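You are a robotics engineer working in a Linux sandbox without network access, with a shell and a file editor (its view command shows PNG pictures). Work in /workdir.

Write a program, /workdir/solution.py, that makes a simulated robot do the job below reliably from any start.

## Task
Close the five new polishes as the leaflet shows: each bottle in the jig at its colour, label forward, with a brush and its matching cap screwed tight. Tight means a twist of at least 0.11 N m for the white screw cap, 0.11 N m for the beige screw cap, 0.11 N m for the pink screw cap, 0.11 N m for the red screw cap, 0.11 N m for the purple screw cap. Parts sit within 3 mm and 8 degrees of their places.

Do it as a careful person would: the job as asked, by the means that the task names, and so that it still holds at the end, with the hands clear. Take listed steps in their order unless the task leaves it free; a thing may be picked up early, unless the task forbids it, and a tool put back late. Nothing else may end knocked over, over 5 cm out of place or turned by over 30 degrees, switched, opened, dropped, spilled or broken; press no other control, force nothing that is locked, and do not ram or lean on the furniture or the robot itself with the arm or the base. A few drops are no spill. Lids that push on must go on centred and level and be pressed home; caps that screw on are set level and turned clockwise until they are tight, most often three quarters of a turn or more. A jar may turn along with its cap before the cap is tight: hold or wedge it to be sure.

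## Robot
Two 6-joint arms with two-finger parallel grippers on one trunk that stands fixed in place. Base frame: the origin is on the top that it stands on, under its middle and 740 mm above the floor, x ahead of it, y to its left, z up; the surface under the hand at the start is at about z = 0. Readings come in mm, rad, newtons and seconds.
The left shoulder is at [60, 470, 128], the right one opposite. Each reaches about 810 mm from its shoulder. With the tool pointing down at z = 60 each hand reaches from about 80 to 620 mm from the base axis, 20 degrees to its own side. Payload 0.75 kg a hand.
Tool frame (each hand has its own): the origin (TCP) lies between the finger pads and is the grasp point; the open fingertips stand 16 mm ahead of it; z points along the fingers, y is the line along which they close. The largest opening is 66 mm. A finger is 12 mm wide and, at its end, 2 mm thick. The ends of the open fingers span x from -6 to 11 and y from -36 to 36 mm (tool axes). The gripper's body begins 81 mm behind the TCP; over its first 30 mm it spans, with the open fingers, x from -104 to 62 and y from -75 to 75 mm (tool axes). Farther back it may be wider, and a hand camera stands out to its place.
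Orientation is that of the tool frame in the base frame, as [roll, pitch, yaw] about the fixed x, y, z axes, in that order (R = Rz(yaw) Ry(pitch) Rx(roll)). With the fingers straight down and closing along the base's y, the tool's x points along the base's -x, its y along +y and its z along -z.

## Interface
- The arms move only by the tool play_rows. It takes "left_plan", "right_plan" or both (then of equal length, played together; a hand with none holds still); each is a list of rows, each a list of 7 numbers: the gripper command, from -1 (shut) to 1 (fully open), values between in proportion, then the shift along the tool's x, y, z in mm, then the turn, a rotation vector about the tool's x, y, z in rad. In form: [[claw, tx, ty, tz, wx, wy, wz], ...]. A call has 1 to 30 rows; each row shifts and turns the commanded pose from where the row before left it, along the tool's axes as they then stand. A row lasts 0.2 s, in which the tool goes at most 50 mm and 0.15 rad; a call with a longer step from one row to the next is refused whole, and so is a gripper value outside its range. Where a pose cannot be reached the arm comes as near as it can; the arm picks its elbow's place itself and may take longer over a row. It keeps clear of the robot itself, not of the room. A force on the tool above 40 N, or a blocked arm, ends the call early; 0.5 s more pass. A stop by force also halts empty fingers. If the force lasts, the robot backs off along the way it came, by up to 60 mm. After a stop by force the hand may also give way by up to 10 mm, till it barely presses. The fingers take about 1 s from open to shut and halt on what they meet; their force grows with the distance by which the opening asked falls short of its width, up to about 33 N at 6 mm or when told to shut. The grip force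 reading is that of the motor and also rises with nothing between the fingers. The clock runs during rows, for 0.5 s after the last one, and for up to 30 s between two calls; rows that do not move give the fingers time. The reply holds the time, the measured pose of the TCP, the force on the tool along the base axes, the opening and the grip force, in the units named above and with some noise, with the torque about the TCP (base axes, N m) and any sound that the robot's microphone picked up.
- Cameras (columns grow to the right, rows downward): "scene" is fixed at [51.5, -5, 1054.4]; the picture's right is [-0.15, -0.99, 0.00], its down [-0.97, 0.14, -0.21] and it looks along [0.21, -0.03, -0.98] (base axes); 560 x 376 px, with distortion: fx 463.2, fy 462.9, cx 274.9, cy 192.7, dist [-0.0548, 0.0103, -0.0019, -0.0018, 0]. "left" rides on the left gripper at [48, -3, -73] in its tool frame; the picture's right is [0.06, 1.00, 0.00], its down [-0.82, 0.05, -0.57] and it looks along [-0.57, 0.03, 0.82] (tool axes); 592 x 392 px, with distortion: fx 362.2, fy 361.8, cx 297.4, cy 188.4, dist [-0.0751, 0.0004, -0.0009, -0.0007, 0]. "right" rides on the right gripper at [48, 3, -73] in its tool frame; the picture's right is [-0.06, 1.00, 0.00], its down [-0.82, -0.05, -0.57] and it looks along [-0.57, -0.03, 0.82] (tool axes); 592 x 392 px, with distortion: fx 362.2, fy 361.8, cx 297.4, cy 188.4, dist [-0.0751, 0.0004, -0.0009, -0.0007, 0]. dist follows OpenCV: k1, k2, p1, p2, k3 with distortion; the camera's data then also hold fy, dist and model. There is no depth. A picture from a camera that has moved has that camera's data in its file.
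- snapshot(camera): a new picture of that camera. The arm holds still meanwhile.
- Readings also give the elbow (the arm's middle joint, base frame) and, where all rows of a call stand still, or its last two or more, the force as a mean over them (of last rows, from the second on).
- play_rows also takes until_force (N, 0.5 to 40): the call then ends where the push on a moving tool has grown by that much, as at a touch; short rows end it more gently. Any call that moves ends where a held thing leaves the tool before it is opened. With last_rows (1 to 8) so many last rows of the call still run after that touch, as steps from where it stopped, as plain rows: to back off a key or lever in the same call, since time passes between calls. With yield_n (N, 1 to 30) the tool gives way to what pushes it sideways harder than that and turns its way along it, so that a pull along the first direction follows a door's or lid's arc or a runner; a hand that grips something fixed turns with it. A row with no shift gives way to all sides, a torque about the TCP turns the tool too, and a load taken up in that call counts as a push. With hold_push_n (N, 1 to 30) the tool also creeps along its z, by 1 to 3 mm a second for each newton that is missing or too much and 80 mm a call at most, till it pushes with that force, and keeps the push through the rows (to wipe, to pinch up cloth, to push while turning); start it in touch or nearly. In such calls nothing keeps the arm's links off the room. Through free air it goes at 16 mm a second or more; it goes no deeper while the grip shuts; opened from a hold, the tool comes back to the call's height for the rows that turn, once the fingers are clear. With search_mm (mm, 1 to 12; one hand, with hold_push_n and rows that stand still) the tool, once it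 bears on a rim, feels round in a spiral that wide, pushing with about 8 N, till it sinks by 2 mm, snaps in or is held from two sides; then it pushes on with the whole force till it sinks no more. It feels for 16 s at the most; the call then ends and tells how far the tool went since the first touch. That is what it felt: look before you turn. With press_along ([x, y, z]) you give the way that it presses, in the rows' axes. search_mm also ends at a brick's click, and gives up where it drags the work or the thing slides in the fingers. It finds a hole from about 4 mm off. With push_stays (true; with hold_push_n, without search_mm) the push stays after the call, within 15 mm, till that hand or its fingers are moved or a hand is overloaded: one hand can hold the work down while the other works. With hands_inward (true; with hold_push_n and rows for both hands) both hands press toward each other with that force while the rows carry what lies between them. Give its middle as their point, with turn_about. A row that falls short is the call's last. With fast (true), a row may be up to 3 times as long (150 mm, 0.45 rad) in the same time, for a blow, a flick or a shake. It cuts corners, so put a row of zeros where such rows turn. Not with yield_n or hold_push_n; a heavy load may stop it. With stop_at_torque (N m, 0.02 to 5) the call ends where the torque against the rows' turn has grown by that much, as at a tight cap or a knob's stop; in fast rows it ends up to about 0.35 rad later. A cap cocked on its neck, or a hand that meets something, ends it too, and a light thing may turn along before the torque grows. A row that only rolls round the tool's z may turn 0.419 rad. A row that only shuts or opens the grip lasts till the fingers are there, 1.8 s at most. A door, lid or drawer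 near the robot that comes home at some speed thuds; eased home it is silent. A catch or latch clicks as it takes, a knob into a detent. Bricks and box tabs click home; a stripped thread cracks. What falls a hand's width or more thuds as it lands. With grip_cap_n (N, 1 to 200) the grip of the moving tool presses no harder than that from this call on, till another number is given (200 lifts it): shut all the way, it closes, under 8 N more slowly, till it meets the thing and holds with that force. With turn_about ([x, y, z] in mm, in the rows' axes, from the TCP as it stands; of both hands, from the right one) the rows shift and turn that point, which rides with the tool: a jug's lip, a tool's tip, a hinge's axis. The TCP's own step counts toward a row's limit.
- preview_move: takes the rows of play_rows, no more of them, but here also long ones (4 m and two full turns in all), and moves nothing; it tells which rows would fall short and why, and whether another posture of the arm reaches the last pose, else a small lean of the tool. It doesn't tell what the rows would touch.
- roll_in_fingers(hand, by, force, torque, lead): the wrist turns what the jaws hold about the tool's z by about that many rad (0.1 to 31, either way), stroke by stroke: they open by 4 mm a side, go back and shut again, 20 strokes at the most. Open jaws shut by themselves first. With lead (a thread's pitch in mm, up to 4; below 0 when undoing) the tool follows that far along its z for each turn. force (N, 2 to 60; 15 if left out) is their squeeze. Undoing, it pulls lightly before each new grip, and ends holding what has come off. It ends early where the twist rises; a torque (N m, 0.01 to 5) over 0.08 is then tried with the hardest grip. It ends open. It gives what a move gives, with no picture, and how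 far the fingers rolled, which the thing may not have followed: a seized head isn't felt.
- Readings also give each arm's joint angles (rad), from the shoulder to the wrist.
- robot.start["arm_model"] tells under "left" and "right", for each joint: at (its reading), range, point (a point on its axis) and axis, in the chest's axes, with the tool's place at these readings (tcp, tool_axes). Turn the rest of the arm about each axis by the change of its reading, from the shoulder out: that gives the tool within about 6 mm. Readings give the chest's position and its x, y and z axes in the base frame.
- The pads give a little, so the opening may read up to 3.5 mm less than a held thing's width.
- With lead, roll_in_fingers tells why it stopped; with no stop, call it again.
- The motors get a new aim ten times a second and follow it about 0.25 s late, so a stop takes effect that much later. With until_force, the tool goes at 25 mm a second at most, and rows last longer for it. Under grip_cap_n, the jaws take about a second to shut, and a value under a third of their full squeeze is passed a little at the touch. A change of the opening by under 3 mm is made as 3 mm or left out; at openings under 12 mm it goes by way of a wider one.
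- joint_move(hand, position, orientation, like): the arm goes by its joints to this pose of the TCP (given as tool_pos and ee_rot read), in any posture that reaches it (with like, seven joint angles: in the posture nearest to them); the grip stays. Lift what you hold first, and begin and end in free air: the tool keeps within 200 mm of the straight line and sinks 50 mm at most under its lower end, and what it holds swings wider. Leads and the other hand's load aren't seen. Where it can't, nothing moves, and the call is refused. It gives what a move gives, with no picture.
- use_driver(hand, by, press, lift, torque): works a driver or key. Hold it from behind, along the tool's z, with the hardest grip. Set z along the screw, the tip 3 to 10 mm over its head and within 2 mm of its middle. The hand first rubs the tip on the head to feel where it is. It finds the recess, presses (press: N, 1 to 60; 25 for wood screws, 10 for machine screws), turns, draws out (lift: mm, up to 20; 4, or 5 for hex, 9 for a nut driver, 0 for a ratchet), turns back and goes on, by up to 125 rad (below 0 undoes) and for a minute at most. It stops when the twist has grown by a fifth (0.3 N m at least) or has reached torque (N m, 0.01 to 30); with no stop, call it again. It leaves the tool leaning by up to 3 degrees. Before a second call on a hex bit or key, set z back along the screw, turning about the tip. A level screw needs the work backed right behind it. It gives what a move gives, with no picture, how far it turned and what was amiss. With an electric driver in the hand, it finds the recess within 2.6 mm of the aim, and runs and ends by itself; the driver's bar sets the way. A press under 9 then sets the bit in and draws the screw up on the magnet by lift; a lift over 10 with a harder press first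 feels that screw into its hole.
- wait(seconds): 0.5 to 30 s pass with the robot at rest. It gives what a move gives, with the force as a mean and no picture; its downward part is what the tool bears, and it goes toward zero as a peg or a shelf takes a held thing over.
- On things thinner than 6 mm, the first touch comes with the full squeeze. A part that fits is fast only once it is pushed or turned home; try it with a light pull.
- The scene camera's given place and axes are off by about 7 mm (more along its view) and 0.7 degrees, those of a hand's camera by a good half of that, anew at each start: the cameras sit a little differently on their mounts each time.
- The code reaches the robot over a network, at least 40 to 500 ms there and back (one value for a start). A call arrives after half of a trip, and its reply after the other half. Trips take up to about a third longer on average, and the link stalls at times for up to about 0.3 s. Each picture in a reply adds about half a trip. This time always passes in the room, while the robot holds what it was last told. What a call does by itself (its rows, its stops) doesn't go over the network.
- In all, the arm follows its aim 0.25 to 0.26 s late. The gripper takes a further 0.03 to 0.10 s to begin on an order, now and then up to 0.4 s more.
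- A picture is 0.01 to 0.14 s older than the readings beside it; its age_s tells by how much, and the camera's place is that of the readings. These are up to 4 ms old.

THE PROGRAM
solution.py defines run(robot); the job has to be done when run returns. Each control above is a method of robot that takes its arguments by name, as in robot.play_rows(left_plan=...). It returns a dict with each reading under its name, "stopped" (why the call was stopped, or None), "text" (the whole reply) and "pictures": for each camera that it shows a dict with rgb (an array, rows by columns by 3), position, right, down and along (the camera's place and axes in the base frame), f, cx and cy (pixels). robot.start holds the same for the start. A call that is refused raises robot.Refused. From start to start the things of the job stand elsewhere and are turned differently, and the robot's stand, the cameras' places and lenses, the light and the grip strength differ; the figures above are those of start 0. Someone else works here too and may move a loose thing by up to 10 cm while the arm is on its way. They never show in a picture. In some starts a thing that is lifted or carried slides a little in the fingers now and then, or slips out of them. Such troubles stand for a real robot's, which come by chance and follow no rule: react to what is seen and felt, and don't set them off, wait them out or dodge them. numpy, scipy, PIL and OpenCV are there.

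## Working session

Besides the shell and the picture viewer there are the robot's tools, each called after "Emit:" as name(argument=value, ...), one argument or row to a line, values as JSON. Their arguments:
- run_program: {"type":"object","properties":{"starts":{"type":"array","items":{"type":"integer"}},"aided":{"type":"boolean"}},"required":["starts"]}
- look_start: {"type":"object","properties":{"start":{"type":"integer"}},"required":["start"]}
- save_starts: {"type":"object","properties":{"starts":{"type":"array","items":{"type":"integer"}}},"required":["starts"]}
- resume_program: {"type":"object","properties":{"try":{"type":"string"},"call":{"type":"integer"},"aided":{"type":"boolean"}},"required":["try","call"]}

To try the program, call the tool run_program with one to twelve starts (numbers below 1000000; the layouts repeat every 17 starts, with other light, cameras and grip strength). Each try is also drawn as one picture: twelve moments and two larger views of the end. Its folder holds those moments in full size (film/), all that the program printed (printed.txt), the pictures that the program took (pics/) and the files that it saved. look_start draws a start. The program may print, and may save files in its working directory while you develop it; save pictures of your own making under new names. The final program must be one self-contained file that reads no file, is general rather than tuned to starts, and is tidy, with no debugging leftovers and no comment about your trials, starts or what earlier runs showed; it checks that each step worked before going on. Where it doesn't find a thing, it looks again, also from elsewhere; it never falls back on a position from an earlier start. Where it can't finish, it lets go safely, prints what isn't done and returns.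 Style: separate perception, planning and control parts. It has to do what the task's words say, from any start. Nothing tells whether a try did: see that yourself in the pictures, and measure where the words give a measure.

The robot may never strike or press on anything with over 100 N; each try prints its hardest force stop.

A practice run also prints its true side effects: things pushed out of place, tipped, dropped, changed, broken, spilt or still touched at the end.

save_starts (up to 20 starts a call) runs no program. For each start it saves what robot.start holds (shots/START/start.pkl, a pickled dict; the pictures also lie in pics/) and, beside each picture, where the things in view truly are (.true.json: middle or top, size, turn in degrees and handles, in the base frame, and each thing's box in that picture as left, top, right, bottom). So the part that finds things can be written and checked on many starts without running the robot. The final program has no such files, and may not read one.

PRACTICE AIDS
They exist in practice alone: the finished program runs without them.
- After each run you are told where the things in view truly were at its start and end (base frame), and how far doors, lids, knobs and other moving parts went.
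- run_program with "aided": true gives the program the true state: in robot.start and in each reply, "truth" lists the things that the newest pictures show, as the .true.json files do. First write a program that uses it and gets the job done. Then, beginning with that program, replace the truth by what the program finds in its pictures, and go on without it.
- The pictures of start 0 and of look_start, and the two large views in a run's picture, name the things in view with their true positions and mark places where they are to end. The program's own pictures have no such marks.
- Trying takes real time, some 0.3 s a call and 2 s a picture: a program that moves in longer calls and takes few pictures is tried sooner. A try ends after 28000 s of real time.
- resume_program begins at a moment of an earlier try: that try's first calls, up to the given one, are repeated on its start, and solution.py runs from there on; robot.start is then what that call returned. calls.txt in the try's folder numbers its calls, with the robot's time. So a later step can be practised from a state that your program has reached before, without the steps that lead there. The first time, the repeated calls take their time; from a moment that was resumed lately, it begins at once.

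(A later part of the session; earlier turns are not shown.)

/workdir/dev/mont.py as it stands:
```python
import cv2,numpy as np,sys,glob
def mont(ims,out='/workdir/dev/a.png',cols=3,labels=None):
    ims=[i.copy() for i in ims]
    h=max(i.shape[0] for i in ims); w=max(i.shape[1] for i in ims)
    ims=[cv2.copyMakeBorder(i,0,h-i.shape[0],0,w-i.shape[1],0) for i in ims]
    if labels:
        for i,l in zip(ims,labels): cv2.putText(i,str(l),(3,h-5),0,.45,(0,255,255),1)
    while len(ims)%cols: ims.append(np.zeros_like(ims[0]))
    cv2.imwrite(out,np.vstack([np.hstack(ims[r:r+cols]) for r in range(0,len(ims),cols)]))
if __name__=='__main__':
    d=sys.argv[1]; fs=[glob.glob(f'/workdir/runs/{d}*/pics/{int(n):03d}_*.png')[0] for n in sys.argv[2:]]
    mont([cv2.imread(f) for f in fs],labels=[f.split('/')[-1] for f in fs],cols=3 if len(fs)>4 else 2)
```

View /workdir/dev/b.png

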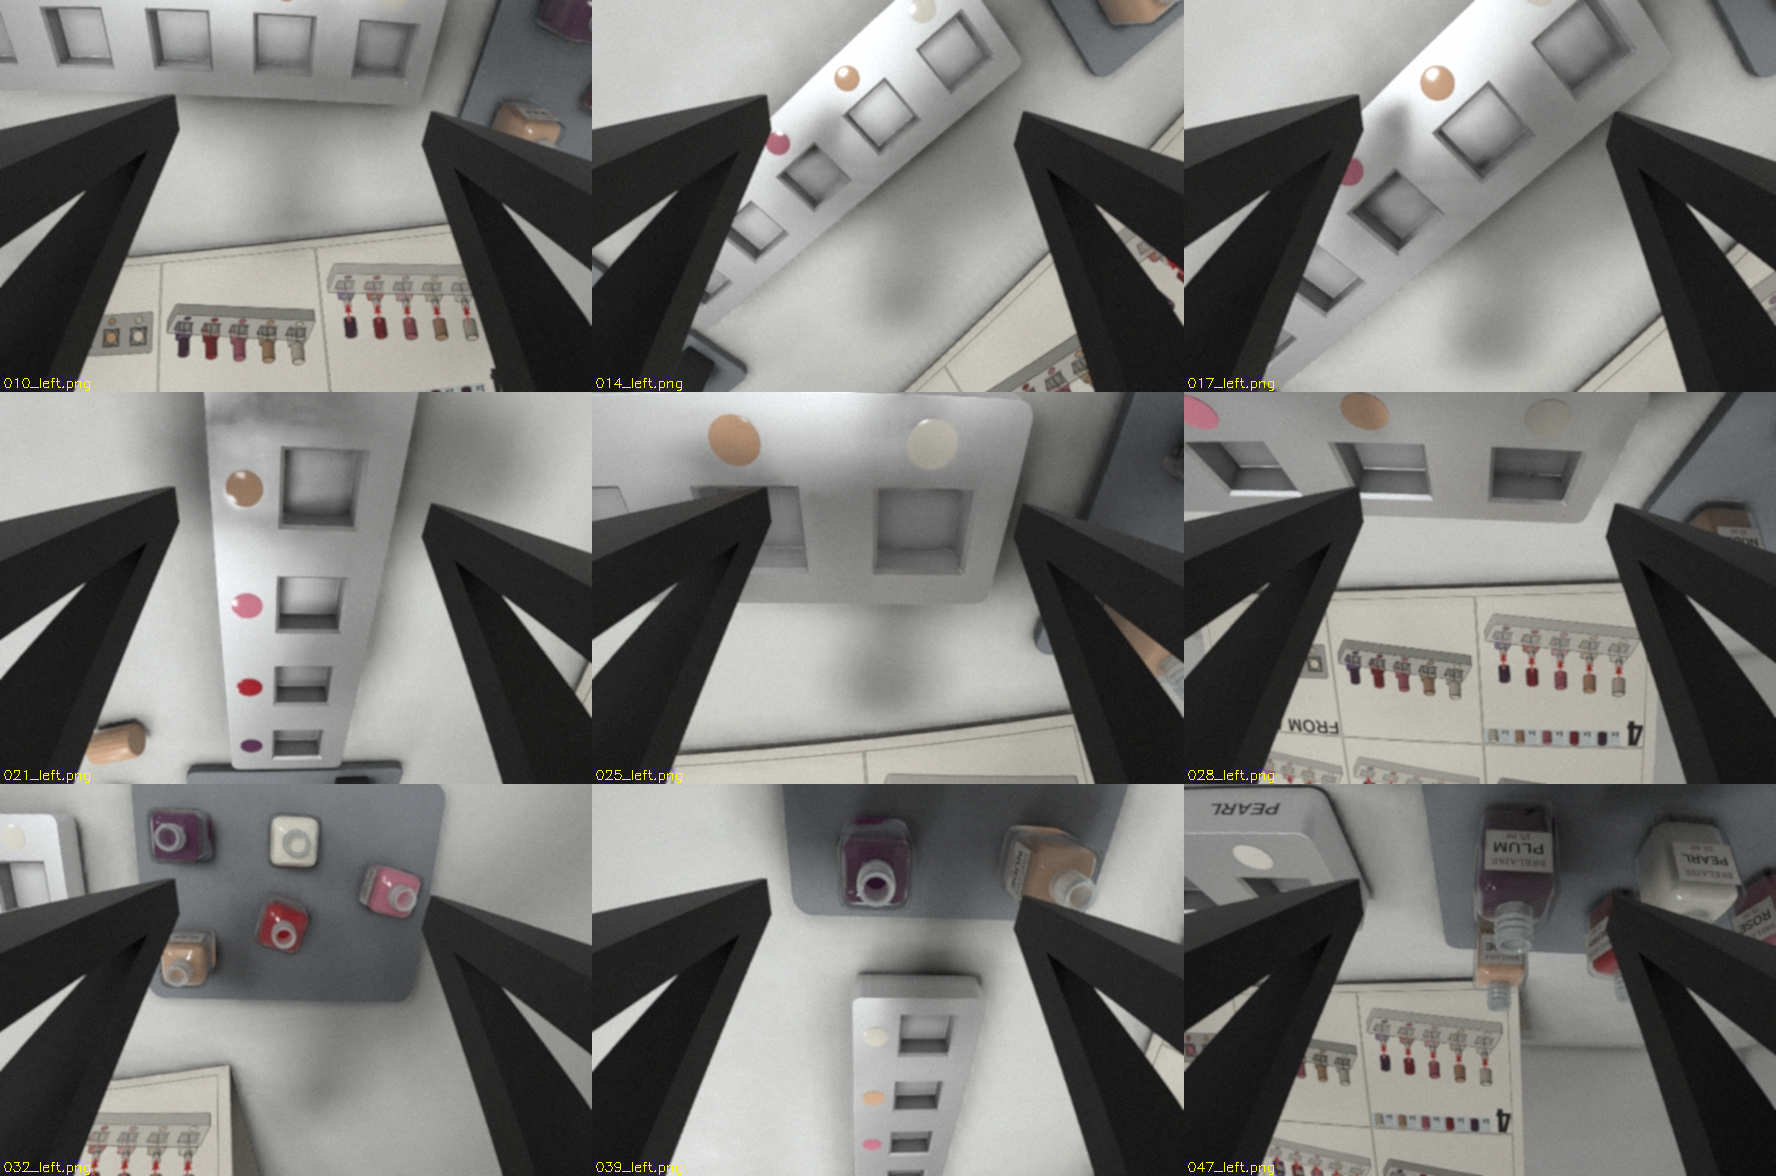

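View /workdir/dev/a.png

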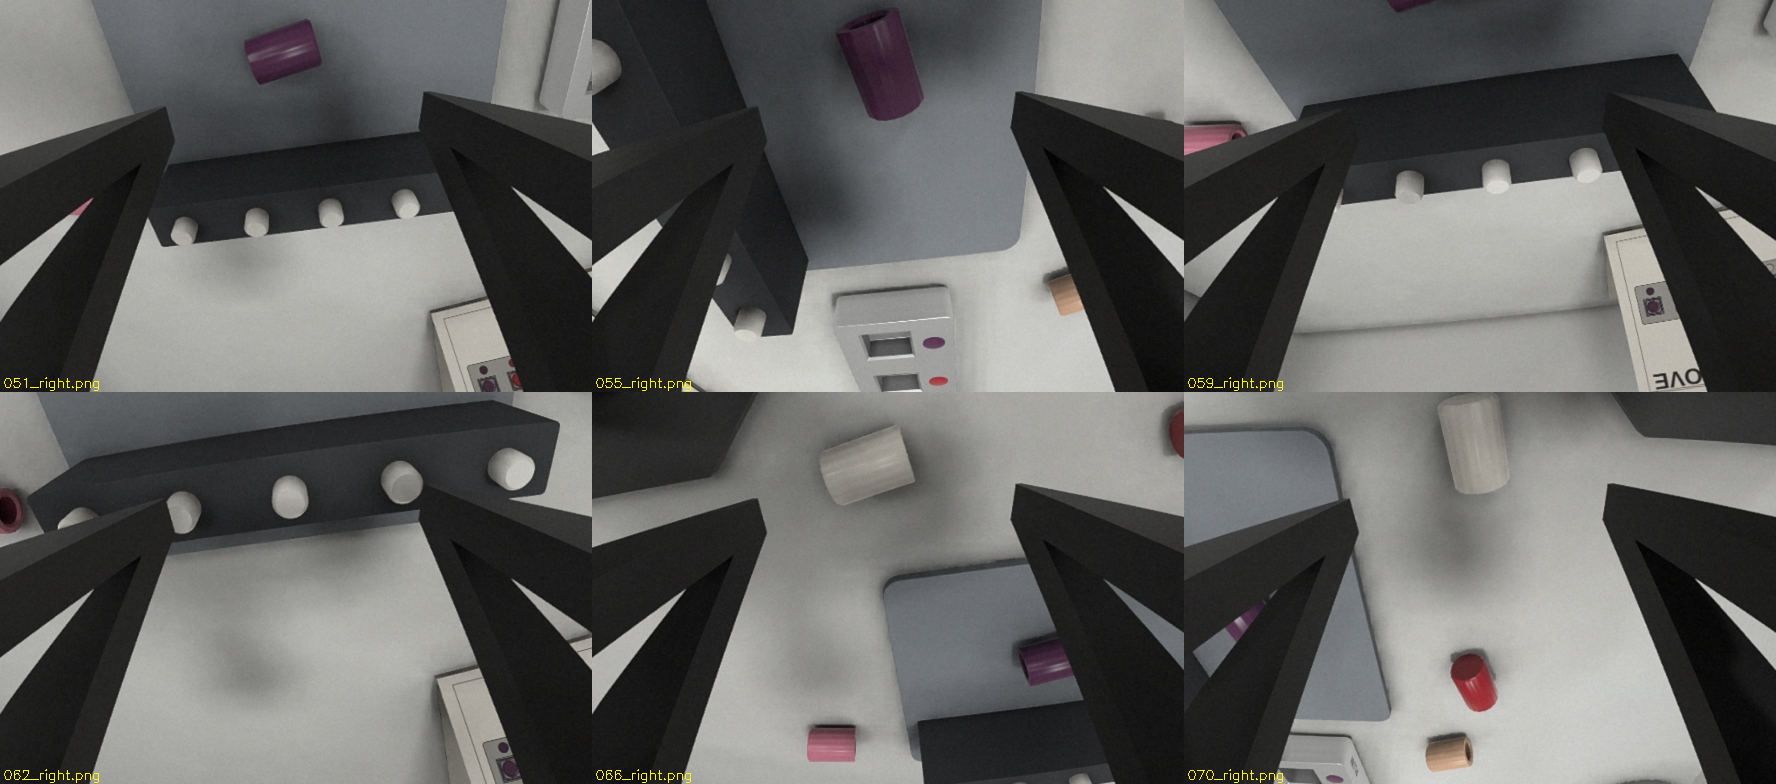

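```bash
cd /workdir; cat > dev/geo.py <<'EOF'
import numpy as np, cv2, pickle, json, glob
from scipy.spatial.transform import Rotation as Rot
from scipy.optimize import least_squares
def camT(p):
    R=np.c_[p['right'],p['down'],p['along']]; U,_,V=np.linalg.svd(R)
    T=np.eye(4); T[:3,:3]=U@V; T[:3,3]=p['position']; return T
def proj(p,T,X):
    X=np.atleast_2d(X); c=(X-T[:3,3])@T[:3,:3]; x=c[:,0]/c[:,2]; y=c[:,1]/c[:,2]
    k1,k2,p1,p2,k3=p['dist']; r=x*x+y*y; d=1+k1*r+k2*r*r+k3*r**3
    return np.c_[p['f']*(x*d+2*p1*x*y+p2*(r+2*x*x))+p['cx'],p['fy']*(y*d+p1*(r+2*y*y)+2*p2*x*y)+p['cy']]
def rectify(p,T,x0,x1,y0,y1,z,s=4):
    xs=np.arange(x1,x0,-1/s); ys=np.arange(y1,y0,-1/s); X,Y=np.meshgrid(xs,ys,indexing='ij')
    uv=proj(p,T,np.c_[X.ravel(),Y.ravel(),np.full(X.size,z)]).reshape(*X.shape,2).astype(np.float32)
    return cv2.remap(p['rgb'][...,::-1].copy(),uv[...,0],uv[...,1],cv2.INTER_CUBIC)
def load(run): return pickle.load(open(glob.glob(f'/workdir/runs/{run}*/log.pkl')[0],'rb'))
def pose_of(r,h):
    T=np.eye(4); T[:3,:3]=Rot.from_euler('xyz',r[h+'_ee_rot']).as_matrix(); T[:3,3]=r[h+'_tool_pos']; return T
EOF
cat > dev/t1.py <<'EOF'
from geo import *
from mont import mont
np.set_printoptions(precision=3,suppress=True,linewidth=150)
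L=load('003')
ims=[]
last=None
for i,(n,k,r,c) in enumerate(L):
    if 'left_tool_pos' in r: last=r
    if n=='snapshot':
        for h,p in r['pictures'].items():
            if h!='scene' and i in (10,14,17,51,55):
                M=np.linalg.inv(pose_of(last,h))@camT(p); print(i,h,M[:3,3],Rot.from_matrix(M[:3,:3]).as_rotvec(degrees=True),p['age_s'])
            if i in(10,14,21,25,39,77,78):
                im=rectify(p,camT(p),250,350,-150,150,24,3)
                cv2.rectangle(im,(45,42),(45+810,42+216),(0,0,255),1)
                ims.append(im)
print(L[10][2]['truth'])
print(L[5][2])
print(L[3][2].keys())
mont(ims,cols=2)
EOF
cd dev; python3 t1.py
```

```text
55 right [ 47.486   3.06  -74.111] [-26.861 -28.521  90.256] 0.026
[{'name': 'capping jig', 'centre': [300.0, 0.0, 12.0], 'size': [270.0, 72.0, 24.0], 'yaw': -90.0, 'tilt': 0, 'foot_top_z': [0.0, 24.0]}, {'name': 'square white bottle', 'centre': [274.0, 268.0, 34.0], 'size': [28.0, 28.0, 51.0], 'yaw': -90.0, 'tilt': 0, 'foot_top_z': [8.0, 59.0]}, {'name': 'polish brush', 'centre': [353.0, -194.0, 38.0], 'size': [12.0, 12.0, 51.0], 'yaw': -90.0, 'tilt': 0, 'foot_top_z': [12.0, 63.0]}, {'name': 'square beige bottle', 'centre': [346.0, 206.0, 34.0], 'size': [28.0, 28.0, 51.0], 'yaw': -90.0, 'tilt': 0, 'foot_top_z': [8.0, 59.0]}, {'name': 'polish brush', 'centre': [353.0, -231.0, 38.0], 'size': [12.0, 12.0, 51.0], 'yaw': -90.0, 'tilt': 0, 'foot_top_z': [12.0, 63.0]}, {'name': 'square pink bottle', 'centre': [299.0, 327.0, 34.0], 'size': [28.0, 28.0, 51.0], 'yaw': -11.0, 'tilt': 0, 'foot_top_z': [8.0, 59.0]}, {'name': 'polish brush', 'centre': [353.0, -268.0, 38.0], 'size': [12.0, 12.0, 51.0], 'yaw': -90.0, 'tilt': 0, 'foot_top_z': [12.0, 63.0]}, {'name': 'square red bottle', 'centre': [322.0, 264.0, 34.0], 'size':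 [28.0, 28.0, 51.0], 'yaw': -15.0, 'tilt': 0, 'foot_top_z': [8.0, 59.0]}, {'name': 'polish brush', 'centre': [353.0, -305.0, 38.0], 'size': [12.0, 12.0, 51.0], 'yaw': -90.0, 'tilt': 0, 'foot_top_z': [12.0, 63.0]}, {'name': 'square purple bottle', 'centre': [274.0, 206.0, 34.0], 'size': [28.0, 28.0, 51.0], 'yaw': -90.0, 'tilt': 0, 'foot_top_z': [8.0, 59.0]}, {'name': 'polish brush', 'centre': [353.0, -342.0, 38.0], 'size': [12.0, 12.0, 51.0], 'yaw': -90.0, 'tilt': 0, 'foot_top_z': [12.0, 63.0]}, {'name': 'white screw cap', 'centre': [167.0, -364.0, 11.0], 'size': [22.0, 22.0, 32.0], 'yaw': 11.0, 'tilt': 90, 'foot_top_z': [-2.0, 25.0]}, {'name': 'beige screw cap', 'centre': [185.0, -128.0, 11.0], 'size': [22.0, 22.0, 32.0], 'yaw': 110.0, 'tilt': 90, 'foot_top_z': [0.0, 22.0]}, {'name': 'pink screw cap', 'centre': [354.0, -421.0, 11.0], 'size': [22.0, 22.0, 32.0], 'yaw': 170.0, 'tilt': 90, 'foot_top_z': [-4.0, 26.0]}, {'name': 'red screw cap', 'centre': [166.0, -220.0, 11.0], 'size': [22.0, 22.0, 32.0], 'yaw': 17.0, 'tilt': 90, 'foot_top_z': [-4.0, 27.0]}, {'name': 'purple screw cap', 'centre': [283.0, -280.0, 19.0], 'size': [22.0, 22.0, 32.0], 'yaw': 10.0, 'tilt': 90, 'foot_top_z': [5.0, 32.0]}]
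{'stopped': None, 'text': 'left hand would fall short: row 1 (row 1: the arm is stretched; short by 345.0 mm and 0.0 rad; no clear posture reaches the last pose from here)', 'left hand would fall short': 'row 1 (row 1: the arm is stretched; short by 345.0 mm and 0.0 rad; no clear posture reaches the last pose from here)', 'truth': [{'name': 'capping jig', 'centre': [300.0, 0.0, 12.0], 'size': [270.0, 72.0, 24.0], 'yaw': -90.0, 'tilt': 0, 'foot_top_z': [0.0, 24.0]}, {'name': 'square white bottle', 'centre': [274.0, 268.0, 34.0], 'size': [28.0, 28.0, 51.0], 'yaw': -90.0, 'tilt': 0, 'foot_top_z': [8.0, 59.0]}, {'name': 'polish brush', 'centre': [353.0, -194.0, 38.0], 'size': [12.0, 12.0, 51.0], 'yaw': -90.0, 'tilt': 0, 'foot_top_z': [12.0, 63.0]}, {'name': 'square beige bottle', 'centre': [346.0, 206.0, 34.0], 'size': [28.0, 28.0, 51.0], 'yaw': -90.0, 'tilt': 0, 'foot_top_z': [8.0, 59.0]}, {'name': 'polish brush', 'centre': [353.0, -231.0, 38.0], 'size': [12.0, 12.0, 51.0], 'yaw': -90.0, 'tilt': 0, 'foot_top_z': [12.0, 63.0]}, {'name': 'square pink bottle', 'centre': [299.0, 327.0, 34.0], 'size': [28.0, 28.0, 51.0], 'yaw': -11.0, 'tilt': 0, 'foot_top_z': [8.0, 59.0]}, {'name': 'polish brush', 'centre': [353.0, -268.0, 38.0], 'size': [12.0, 12.0, 51.0], 'yaw': -90.0, 'tilt': 0, 'foot_top_z': [12.0, 63.0]}, {'name': 'square red bottle', 'centre': [322.0, 264.0, 34.0], 'size': [28.0, 28.0, 51.0], 'yaw': -15.0, 'tilt': 0, 'foot_top_z': [8.0, 59.0]}, {'name': 'polish brush', 'centre': [353.0, -305.0, 38.0], 'size': [12.0, 12.0, 51.0], 'yaw': -90.0, 'tilt': 0, 'foot_top_z': [12.0, 63.0]}, {'name': 'square purple bottle', 'centre': [274.0, 206.0, 34.0], 'size': [28.0, 28.0, 51.0], 'yaw': -90.0, 'tilt': 0, 'foot_top_z': [8.0, 59.0]}, {'name': 'polish brush', 'centre': [353.0, -342.0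, 38.0], 'size': [12.0, 12.0, 51.0], 'yaw': -90.0, 'tilt': 0, 'foot_top_z': [12.0, 63.0]}, {'name': 'white screw cap', 'centre': [167.0, -364.0, 11.0], 'size': [22.0, 22.0, 32.0], 'yaw': 11.0, 'tilt': 90, 'foot_top_z': [-2.0, 25.0]}, {'name': 'beige screw cap', 'centre': [185.0, -128.0, 11.0], 'size': [22.0, 22.0, 32.0], 'yaw': 110.0, 'tilt': 90, 'foot_top_z': [0.0, 22.0]}, {'name': 'pink screw cap', 'centre': [354.0, -421.0, 11.0], 'size': [22.0, 22.0, 32.0], 'yaw': 170.0, 'tilt': 90, 'foot_top_z': [-4.0, 26.0]}, {'name': 'red screw cap', 'centre': [166.0, -220.0, 11.0], 'size': [22.0, 22.0, 32.0], 'yaw': 17.0, 'tilt': 90, 'foot_top_z': [-4.0, 27.0]}, {'name': 'purple screw cap', 'centre': [283.0, -280.0, 19.0], 'size': [22.0, 22.0, 32.0], 'yaw': 10.0, 'tilt': 90, 'foot_top_z': [5.0, 32.0]}], 'pictures': {}}
dict_keys(['stopped', 'text', 't', 'left_tool_pos', 'left_ee_rot', 'left_force', 'left_mean force', 'left_moment', 'left_opening', 'left_grasp_force', 'left_joint angles', 'left_elbow', 'right_tool_pos', 'right_ee_rot', 'right_force', 'right_mean force', 'right_moment', 'right_opening', 'right_grasp_force', 'right_joint angles', 'right_elbow', "left joints allow a turn about the tool's z of", 'chest position', 'chest axes', 'truth', 'pictures'])
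```

View /workdir/dev/a.png

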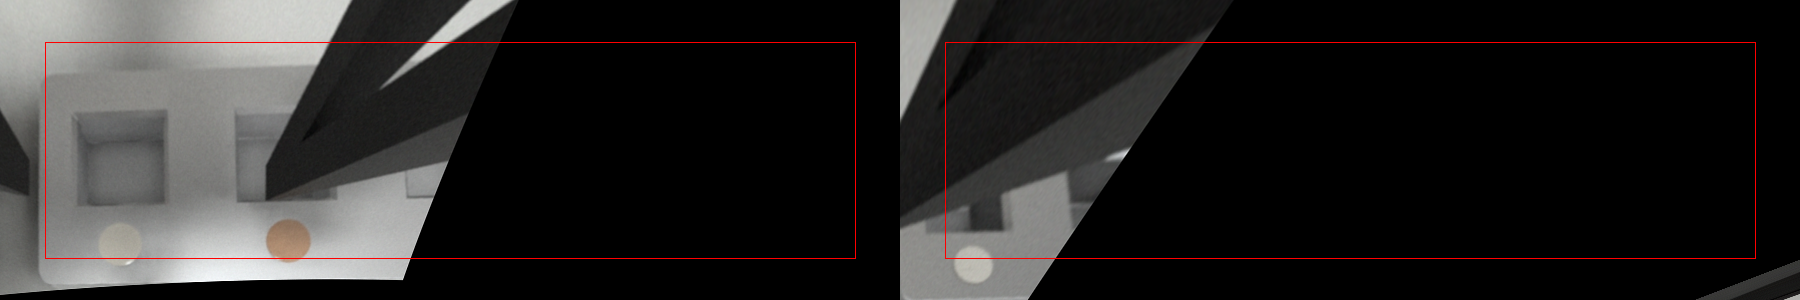

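```bash
cd /workdir/dev; cat >> geo.py <<'EOF'
def snaps(L):
    out=[];last=None
    for n,k,r,c in L:
        if 'left_tool_pos' in r: last=r
        if n=='snapshot':
            for h,p in r['pictures'].items(): out.append((h,p,last,r.get('truth')))
    return out
EOF
cat > t1.py <<'EOF'
from geo import *
from mont import mont
np.set_printoptions(precision=2,suppress=True,linewidth=150)
L=load('003'); S=snaps(L)
ims=[]
for i,(h,p,last,_) in enumerate(S):
    if h!='scene':
        M=np.linalg.inv(pose_of(last,h))@camT(p); print(i,h,M[:3,3],Rot.from_matrix(M[:3,:3]).as_rotvec(degrees=True),p['age_s'])
    if i in(1,2,3,4,5,9,19,20):
        im=rectify(p,camT(p),250,350,-150,150,24,3)
        cv2.rectangle(im,(45,42),(45+810,42+216),(0,0,255),1)
        ims.append(im)
for h in('left','right'):
    M=np.linalg.inv(pose_of(L[0][2],h))@camT(L[0][2]['pictures'][h]); print(h,M[:3,3],Rot.from_matrix(M[:3,:3]).as_rotvec(degrees=True))
for s in range(1,5):
  st=pickle.load(open(f'../shots/{s}/start.pkl','rb'))
  for h in('left','right'):
    M=np.linalg.inv(pose_of(st,h))@camT(st['pictures'][h]); print(s,h,M[:3,3],Rot.from_matrix(M[:3,:3]).as_rotvec(degrees=True),st['pictures'][h]['cx'],st['pictures'][h]['dist'])
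mont(ims,cols=2)
EOF
python3 t1.py
```

```text
0 left [ 47.28  -3.07 -73.03] [-28.09 -26.47  83.65] 0.03
1 left [ 47.44  -2.94 -73.22] [-28.08 -26.46  83.76] 0.046
2 left [ 47.48  -2.49 -73.52] [-28.08 -26.41  83.67] 0.02
3 left [ 47.54  -2.67 -73.28] [-28.12 -26.44  83.67] 0.047
4 left [ 47.58  -2.56 -73.14] [-28.11 -26.49  83.72] 0.025
5 left [ 47.43  -3.23 -73.  ] [-28.11 -26.51  83.68] 0.027
6 left [ 47.38  -2.91 -72.67] [-28.05 -26.52  83.65] 0.033
7 left [ 47.6   -2.84 -73.23] [-28.11 -26.46  83.68] 0.044
8 left [ 47.52  -2.91 -73.44] [-28.02 -26.42  83.63] 0.038
9 left [ 47.76  -2.63 -73.1 ] [-28.06 -26.49  83.65] 0.04
10 left [ 48.08  -3.12 -73.31] [-28.01 -26.52  83.67] 0.027
11 left [ 47.69  -3.12 -73.01] [-28.07 -26.49  83.64] 0.029
12 right [ 47.58   3.11 -74.  ] [-26.85 -28.6   90.26] 0.028
13 right [ 47.7    2.51 -74.36] [-26.88 -28.53  90.3 ] 0.05
14 right [ 47.47   3.05 -74.27] [-26.88 -28.57  90.29] 0.03
15 right [ 47.53   2.99 -74.02] [-26.87 -28.66  90.22] 0.034
16 right [ 47.49   3.06 -74.11] [-26.86 -28.52  90.26] 0.026
17 right [ 47.75   2.55 -74.06] [-26.85 -28.55  90.27] 0.03
18 right [ 47.46   2.78 -74.35] [-26.82 -28.54  90.27] 0.043
19 right [ 47.81   3.18 -74.27] [-26.9  -28.54  90.29] 0.052
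left [ 47.28  -3.07 -73.03] [-28.1  -26.46  83.64]
right [ 47.82   2.83 -74.06] [-26.83 -28.48  90.32]
1 left [ 47.17  -3.02 -73.38] [-28.18 -26.45  83.64] 297.4 [-0.08  0.   -0.   -0.    0.  ]
1 right [ 47.67   3.12 -74.67] [-26.94 -28.53  90.17] 297.4 [-0.08  0.   -0.   -0.    0.  ]
2 left [ 47.65  -2.7  -72.91] [-28.09 -26.34  83.68] 297.4 [-0.08  0.   -0.   -0.    0.  ]
2 right [ 47.7    3.13 -74.41] [-26.85 -28.36  90.28] 297.4 [-0.08  0.   -0.   -0.    0.  ]
3 left [ 47.56  -3.29 -73.27] [-28.14 -26.48  83.56] 297.4 [-0.08  0.   -0.   -0.    0.  ]
3 right [ 47.2    2.82 -74.33] [-26.93 -28.61  90.25] 297.4 [-0.08  0.   -0.   -0.    0.  ]
4 left [ 47.19  -2.95 -73.13] [-28.01 -26.54  83.61] 297.4 [-0.08  0.   -0.   -0.    0.  ]
4 right [ 47.55   3.2  -74.22] [-26.73 -28.64  90.25] 297.4 [-0.08  0.   -0.   -0.    0.  ]
```

View /workdir/dev/a.png

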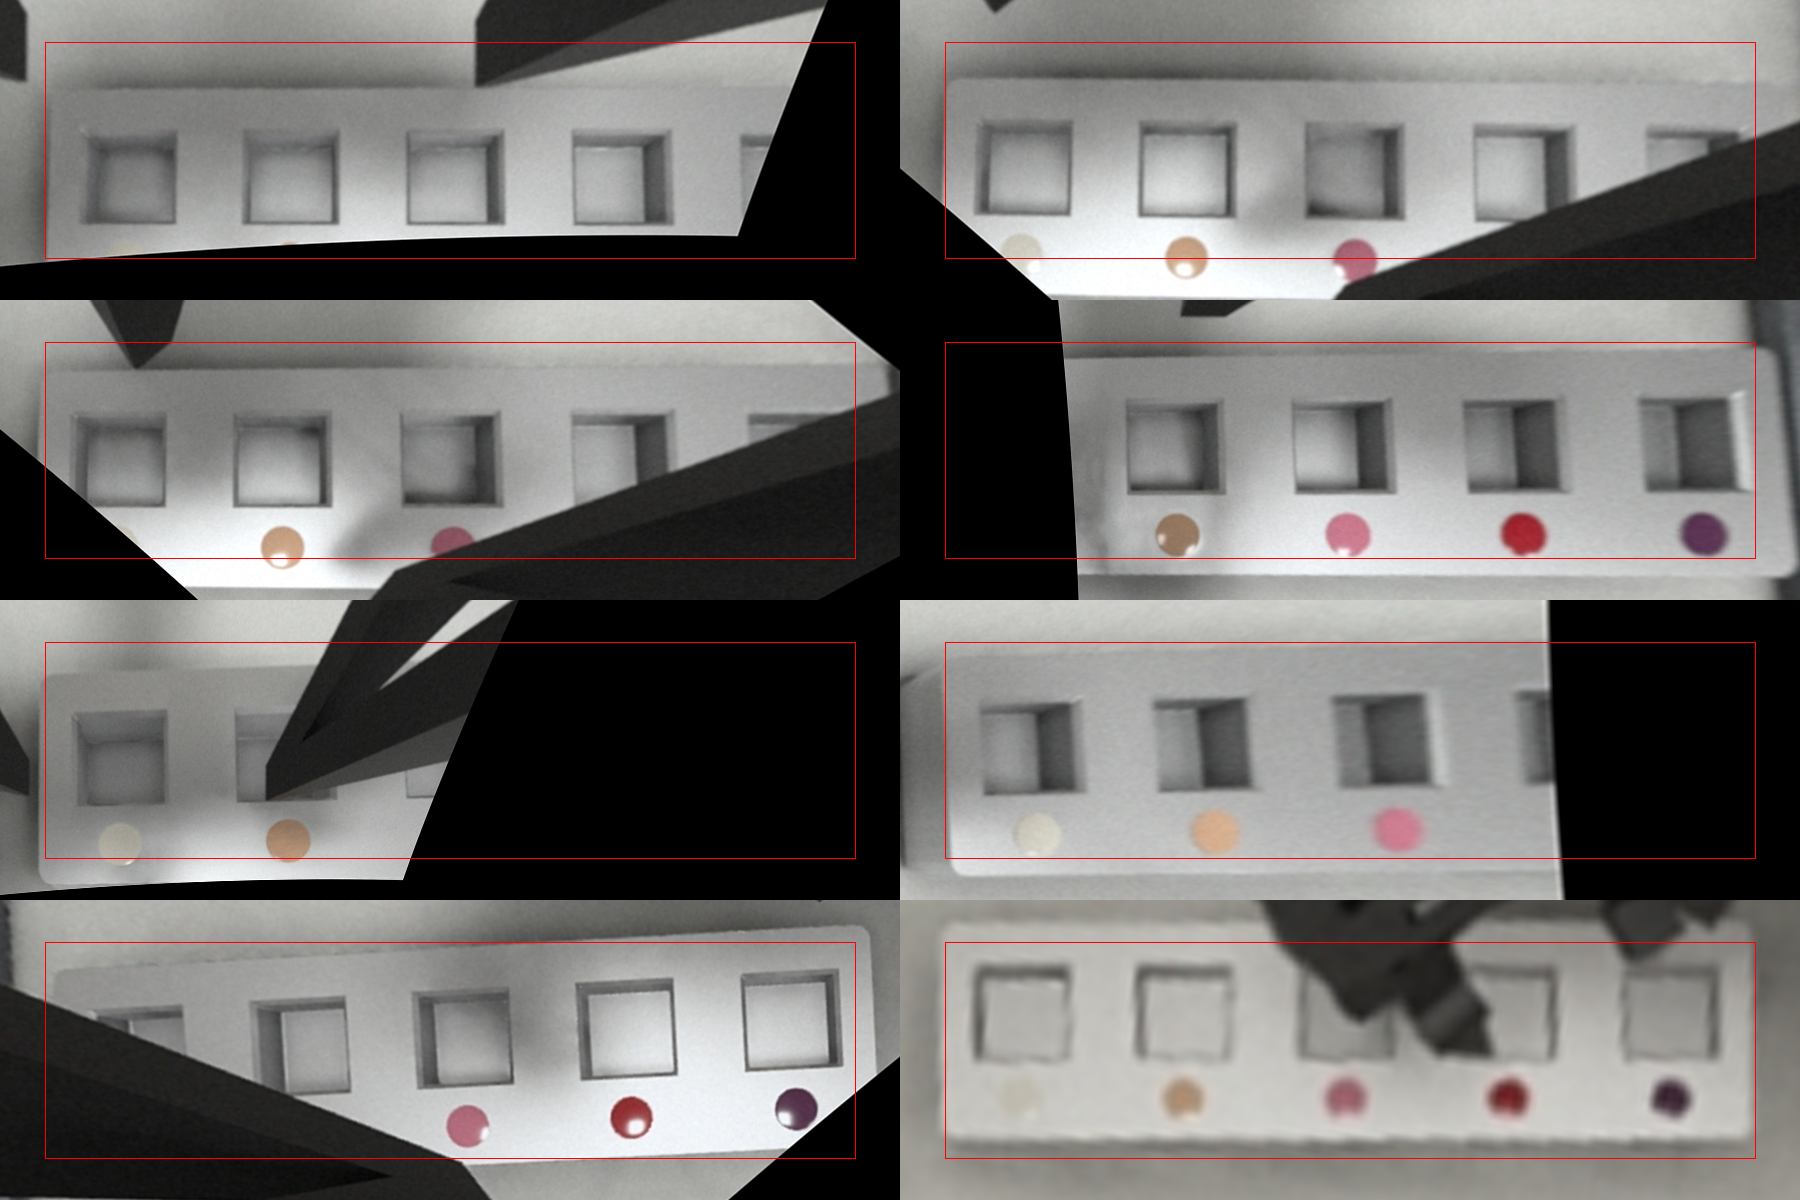

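```bash
cd /workdir/dev; cat > t2.py <<'EOF'
from geo import *
np.set_printoptions(precision=2,suppress=True,linewidth=150)
L=load('003'); st=L[0][2]
def fk(m,q):
    T=np.eye(4)
    for p,a,q0,qq in zip(m['point'],m['axis'],m['at'],q):
        a=np.array(a); 
        if a@a<.5: continue
        R=Rot.from_rotvec(a/np.linalg.norm(a)*(qq-q0)).as_matrix(); E=np.eye(4); E[:3,:3]=R; E[:3,3]=p-R@p; T=T@E
    T0=np.eye(4); T0[:3,:3]=np.array(m['tool_axes']).T; T0[:3,3]=m['tcp']
    T=T@T0; T[2,3]+=128; return T
for n,k,r,c in L[::4]:
    if 'left_tool_pos' not in r: continue
    for h in('left','right'):
        F=fk(st['arm_model'][h],r[h+'_joint angles']); M=pose_of(r,h)
        print(h[0],np.array(r[h+'_joint angles']),F[:3,3]-M[:3,3],Rot.from_matrix(F[:3,:3]@M[:3,:3].T).as_rotvec(degrees=True),end=' | ')
    print()
for h in('left','right'):
    m=st['arm_model'][h]
    # geometry at zero angles
    T=np.eye(4)
    for p,a,q0 in zip(m['point'],m['axis'],m['at']):
        a=np.array(a)
        if a@a<.5: continue
        print(T[:3,:3]@p+T[:3,3],T[:3,:3]@a)
        R=Rot.from_rotvec(-a/np.linalg.norm(a)*q0).as_matrix(); E=np.eye(4); E[:3,:3]=R; E[:3,3]=p-R@p; T=T@E
    print(fk(m,np.zeros(7)))
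EOF
python3 t2.py
```

```text
l [0.93 0.42 0.   0.9  0.   1.83 0.92] [-0.01  0.03  0.64] [ 0.02 -0.07  0.02] | r [0.71 0.13 0.   1.44 0.   1.58 0.7 ] [-0.32 -0.28 -0.32] [ 0.    0.1  -0.02] | 
l [1.06 0.41 0.   1.26 0.   1.48 1.05] [-0.26 -0.33  0.15] [ 0.01 -0.   -0.1 ] | r [ 0.53 -0.26  0.    1.78  0.    1.62  0.01] [ 0.07  0.01 -0.07] [-0.02 -0.04  0.09] | 
l [ 1.06  0.46  0.    1.4  -0.01  1.3  -0.51] [-0.1  -0.46  0.28] [ 0.04 -0.04  0.04] | r [ 0.53 -0.27  0.    1.78  0.    1.62  0.01] [-0.17  0.29  0.26] [ 0.06 -0.06  0.1 ] | 
l [ 1.02  0.38  0.    1.63 -0.    1.14  1.01] [ 0.24 -0.09  0.2 ] [-0.   -0.06 -0.03] | r [ 0.53 -0.27  0.    1.78  0.    1.62  0.01] [0.13 0.59 0.16] [ 0.06 -0.06  0.1 ] | 
l [ 0.75 -0.11  0.    2.14  0.01  1.11  0.74] [0.13 0.05 0.41] [-0.1  -0.04  0.02] | r [ 0.53 -0.27  0.    1.79  0.    1.62  0.01] [ 0.19 -0.    0.02] [ 0.06 -0.06 -0.02] | 
l [ 0.89  0.02  0.    1.99  0.    1.14 -0.68] [0.09 0.12 0.55] [-0.05  0.01  0.01] | r [ 0.53 -0.27  0.    1.79  0.    1.62  0.01] [-0.27 -0.12  0.47] [ 0.    0.04 -0.02] | 
l [ 0.87 -0.27  0.    1.97 -0.    1.45  0.86] [-0.58 -0.14 -0.17] [ 0.05  0.07 -0.12] | r [ 0.53 -0.27  0.    1.79  0.    1.62  0.01] [ 0.13  0.08 -0.03] [ 0.    0.04 -0.02] | 
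l [ 0.86 -0.27  0.    1.96  0.    1.45  0.86] [ 0.09  0.64 -0.14] [ 0.08 -0.01  0.03] | r [ 0.71 -0.07  0.    2.2   0.    1.   -0.86] [-0.   -0.07  0.06] [-0.07  0.03 -0.02] | 
l [ 0.86 -0.27  0.    1.96  0.    1.45  0.86] [ 0.2  -0.25  0.33] [-0.06 -0.04  0.03] | r [ 0.86 -0.19  0.    2.28 -0.35  0.85  1.07] [-0.14 -0.22  0.16] [ 0.13 -0.   -0.07] | 
l [ 0.86 -0.27  0.    1.96  0.    1.45  0.86] [-0.1   0.18  0.08] [ 0.01  0.03 -0.08] | r [ 0.78 -0.59  0.    2.62 -0.    1.11 -0.94] [-0.09 -0.25 -0.64] [-0.02  0.1  -0.03] | 
l [ 0.86 -0.27  0.    1.96  0.    1.45  0.86] [-0.1  -0.02 -0.12] [ 0.01  0.03 -0.08] | r [ 1.15 -0.12  0.    2.15 -0.    1.1  -0.57] [ 0.07 -0.53 -0.3 ] [-0.11  0.05 -0.09] | 
[ 60. 470. -48.] [ 0.  0. -1.]
[ 60. 470.   0.] [0. 1. 0.]
[119.56 470.   300.08] [0. 1. 0.]
[119.58 469.97 499.99] [-0. -0. -1.]
[119.56 470.04 600.02] [0. 1. 0.]
[119.52 469.98 704.83] [-0.  0. -1.]
[[  1.     0.    -0.   119.44]
 [ -0.     1.    -0.   470.05]
 [  0.     0.     1.   927.75]
 [  0.     0.     0.     1.  ]]
[  60. -470.  -48.] [0. 0. 1.]
[  60. -470.   -0.] [-0.  1.  0.]
[ 119.52 -470.05  300.  ] [-0.  1.  0.]
[ 119.43 -469.94  500.01] [-0. -0.  1.]
[ 119.44 -469.98  600.06] [-0.  1. -0.]
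[ 119.53 -470.01  704.87] [-0. -0.  1.]
[[   1.     -0.     -0.    119.4 ]
 [   0.      1.     -0.   -469.99]
 [   0.      0.      1.    927.88]
 [   0.      0.      0.      1.  ]]
```

```bash
cd /workdir/dev; cat > base1.py <<'EOF'
import numpy as np, pickle, time, os
from scipy.spatial.transform import Rotation as Rot
np.set_printoptions(precision=2,suppress=True,linewidth=170)
LOG=[]
def pose_of(r,h):
    T=np.eye(4); T[:3,:3]=Rot.from_euler('xyz',r[h+'_ee_rot']).as_matrix(); T[:3,3]=r[h+'_tool_pos']; return T
def rx(a): c,s=np.cos(a),np.sin(a); return np.array([[1,0,0],[0,c,-s],[0,s,c]])
def ry(a): c,s=np.cos(a),np.sin(a); return np.array([[c,0,s],[0,1,0],[-s,0,c]])
def rz(a): c,s=np.cos(a),np.sin(a); return np.array([[c,-s,0],[s,c,0],[0,0,1]])
def frame(R=np.eye(3),p=(0,0,0)):
    T=np.eye(4); T[:3,:3]=R; T[:3,3]=p; return T
def tool(p,yaw=0,tilt=0):
    return frame(rz(np.radians(yaw))@ry(-np.radians(tilt))@np.diag([-1.,1,-1]),p)
UP=np.array([59.55,0,300.]); FORE=300.; HAND=199.8
LIM=np.array([[-3.05,3.05],[-1.81,1.22],[.035,3.1],[-3.05,3.05],[-1.83,2.199],[-3.05,3.05]])
def shoulder(h): return np.array([60,470. if h=='left' else -470.,128])
def fk(h,q):
    R=rz(q[0])@ry(q[1]); p=shoulder(h)+R@UP; R=R@ry(q[2]); p=p+R[:,2]*FORE; R=R@rz(q[3])@ry(q[4])@rz(q[5])
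    return frame(R,p+R[:,2]*HAND)
def ik(h,T,near=None):
    w=T[:3,3]-T[:3,2]*HAND-shoulder(h); q0=np.arctan2(w[1],w[0]); r=np.hypot(w[0],w[1]); d=np.linalg.norm(w); u=np.linalg.norm(UP); a=np.arctan2(UP[0],UP[2])
    c=(d*d-u*u-FORE**2)/(2*u*FORE)
    if abs(c)>.99: return None
    b=np.arccos(c); q2=b+a; q1=np.arctan2(r,w[2])-np.arctan2(FORE*np.sin(b),u+FORE*np.cos(b))-a
    W=(rz(q0)@ry(q1+q2)).T@T[:3,:3]
    q4=np.arccos(np.clip(W[2,2],-1,1)); q3=np.arctan2(W[1,2],W[0,2]); q5=np.arctan2(W[2,1],-W[2,0])
    q=np.array([q0,q1,q2,q3,q4,q5])
    return q if np.all(q>LIM[:,0]+.05) and np.all(q<LIM[:,1]-.05) else None
def joints(r,h):
    q=np.array(r[h+'_joint angles'])[[0,1,3,4,5,6]]
    return q*([-1,1,1,-1,1,-1] if h=='left' else 1)
class Bot:
    def __init__(s,robot):
        s.r=robot; s.last=robot.start; s.grip={'left':1.,'right':1.}
        LOG.append(('start',{},robot.start,None))
    def call(s,name,**k):
        r=getattr(s.r,name)(**k); LOG.append((name,k,r,None))
        if 'left_tool_pos' in r: s.last=r
        return r
    def pose(s,h): return pose_of(s.last,h)
    def play(s,h,poses,hold=0,**k):
        rows=[]
        for A,B in zip(poses,poses[1:]):
            D=np.linalg.inv(A)@B
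            rows.append([s.grip[h],*map(float,D[:3,3]),*map(float,Rot.from_matrix(D[:3,:3]).as_rotvec())])
        rows+=[[s.grip[h],0,0,0,0,0,0]]*hold
        for i in range(0,len(rows),30):
            r=s.call('play_rows',**{h+'_plan':rows[i:i+30]},**k)
            if r['stopped']: print('STOP',r['stopped']); break
        return r
    def move(s,h,T,step=30,ang=.12,hold=0,**k):
        A=s.pose(h); qa=ik(h,A); qb=ik(h,T)
        if qa is None: qa=joints(s.last,h)
        Rs=[fk(h,qa+(qb-qa)*t)[:3,:3] for t in np.linspace(0,1,21)]
        turn=max(Rot.from_matrix(a.T@b).magnitude() for a,b in zip(Rs,Rs[1:]))*20
        n=int(max(1,np.ceil(np.linalg.norm(T[:3,3]-A[:3,3])/step),np.ceil(turn/ang)))
        P=[frame(fk(h,qa+(qb-qa)*t)[:3,:3],A[:3,3]*(1-t)+T[:3,3]*t) for t in np.linspace(0,1,n+1)]
        P[0]=A
        return s.play(h,P,hold,**k)
    def err(s,h,T):
        M=s.pose(h); return np.r_[M[:3,3]-T[:3,3],Rot.from_matrix(M[:3,:3]@T[:3,:3].T).as_rotvec(degrees=True)]
    def shift(s,h,ds,hold=0,**k):
        P=[s.pose(h)]
        for d in ds: P.append(frame(P[-1][:3,:3],P[-1][:3,3]+d))
        return s.play(h,P,hold,**k)
    def jaw(s,h,g,**k):
        s.grip[h]=g; return s.call('play_rows',**{h+'_plan':[[g,0,0,0,0,0,0]]},**k)
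    def snap(s,c): return s.call('snapshot',camera=c)
    def truth(s,name): return [t for t in s.last['truth'] if name in t['name']]
def save():
    pickle.dump(LOG,open('log.pkl','wb'))
EOF
cat base1.py > ../solution.py; cat >> ../solution.py <<'EOF'
def run(robot):
    b=Bot(robot); rng=np.random.default_rng(int(robot.start['left_tool_pos'][0]*10))
    try:
        J=b.truth('jig')[0]; c=np.array(J['centre']); a=np.radians(J['yaw']); u=np.array([np.cos(a),np.sin(a),0])
        park={'left':tool([250,400,250],-20),'right':tool([250,-400,250],20)}
        b.move('right',park['right'])
        for h in('left','right'):
            sg=1 if h=='left' else -1
            b.move(h,tool([230,sg*100,220],-sg*60,-10))
            for g in (1,.4,-.2,-.6,-1,-.4,.2,1):
                r=b.jaw(h,g); r=b.call('wait',seconds=.5); b.snap(h); print(h,g,r[h+'_opening'],r[h+'_grasp_force'])
            n=0
            while n<22:
                tgt=c+u*rng.uniform(-70,70)+[0,0,12]
                T=tool([0,0,0],rng.uniform(-180,180),rng.uniform(-25,35))
                T[:3,:3]=T[:3,:3]@rx(rng.uniform(-.3,.3))
                d=T[:3,:3]@np.array([-np.sin(.35),0,np.cos(.35)])
                T[:3,3]=tgt-d*rng.uniform(150,300)-T[:3,:3]@[48,0,-73]
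                q=ik(h,T)
                if q is None or q[4]<.4 or T[2,3]<85 or not 130<T[0,3]<c[0]+60: continue
                w=T[:3,3]-T[:3,2]*130
                if not 140<w[0]<c[0]+80: continue
                n+=1
                b.move(h,T,hold=2); b.snap(h)
            T=tool(c+[0,sg*30,80],0,0); b.move(h,T,hold=2)
            if h=='left':
              for ax in range(3):
                p0=b.pose(h)[:3,3]; out=[]
                for s in [1]*8+[-1]*12+[1]*4:
                    r=b.shift(h,[np.eye(3)[ax]*s]); out.append(b.pose(h)[:3,3]-p0)
                print('axis',ax); print(np.array(out).T)
            b.move(h,park[h])
    finally: save()
EOF
python3 -c "
from base1 import *
s=pickle.load(open('../shots/3/start.pkl','rb'))
for h in('left','right'): print(joints(s,h),ik(h,pose_of(s,h)),fk(h,joints(s,h))[:3,3],s[h+'_tool_pos'])
"
```

```text
[-0.73  0.19  1.36 -0.    1.61 -0.72] [-0.73  0.19  1.36  0.    1.6  -0.72] [367.69 195.75 216.69] [367.8, 196.0, 216.9]
[0.91 0.3  1.2  0.   1.66 0.91] [0.91 0.3  1.2  0.   1.65 0.91] [ 330.79 -120.29  216.38] [330.9, -120.2, 216.7]
```

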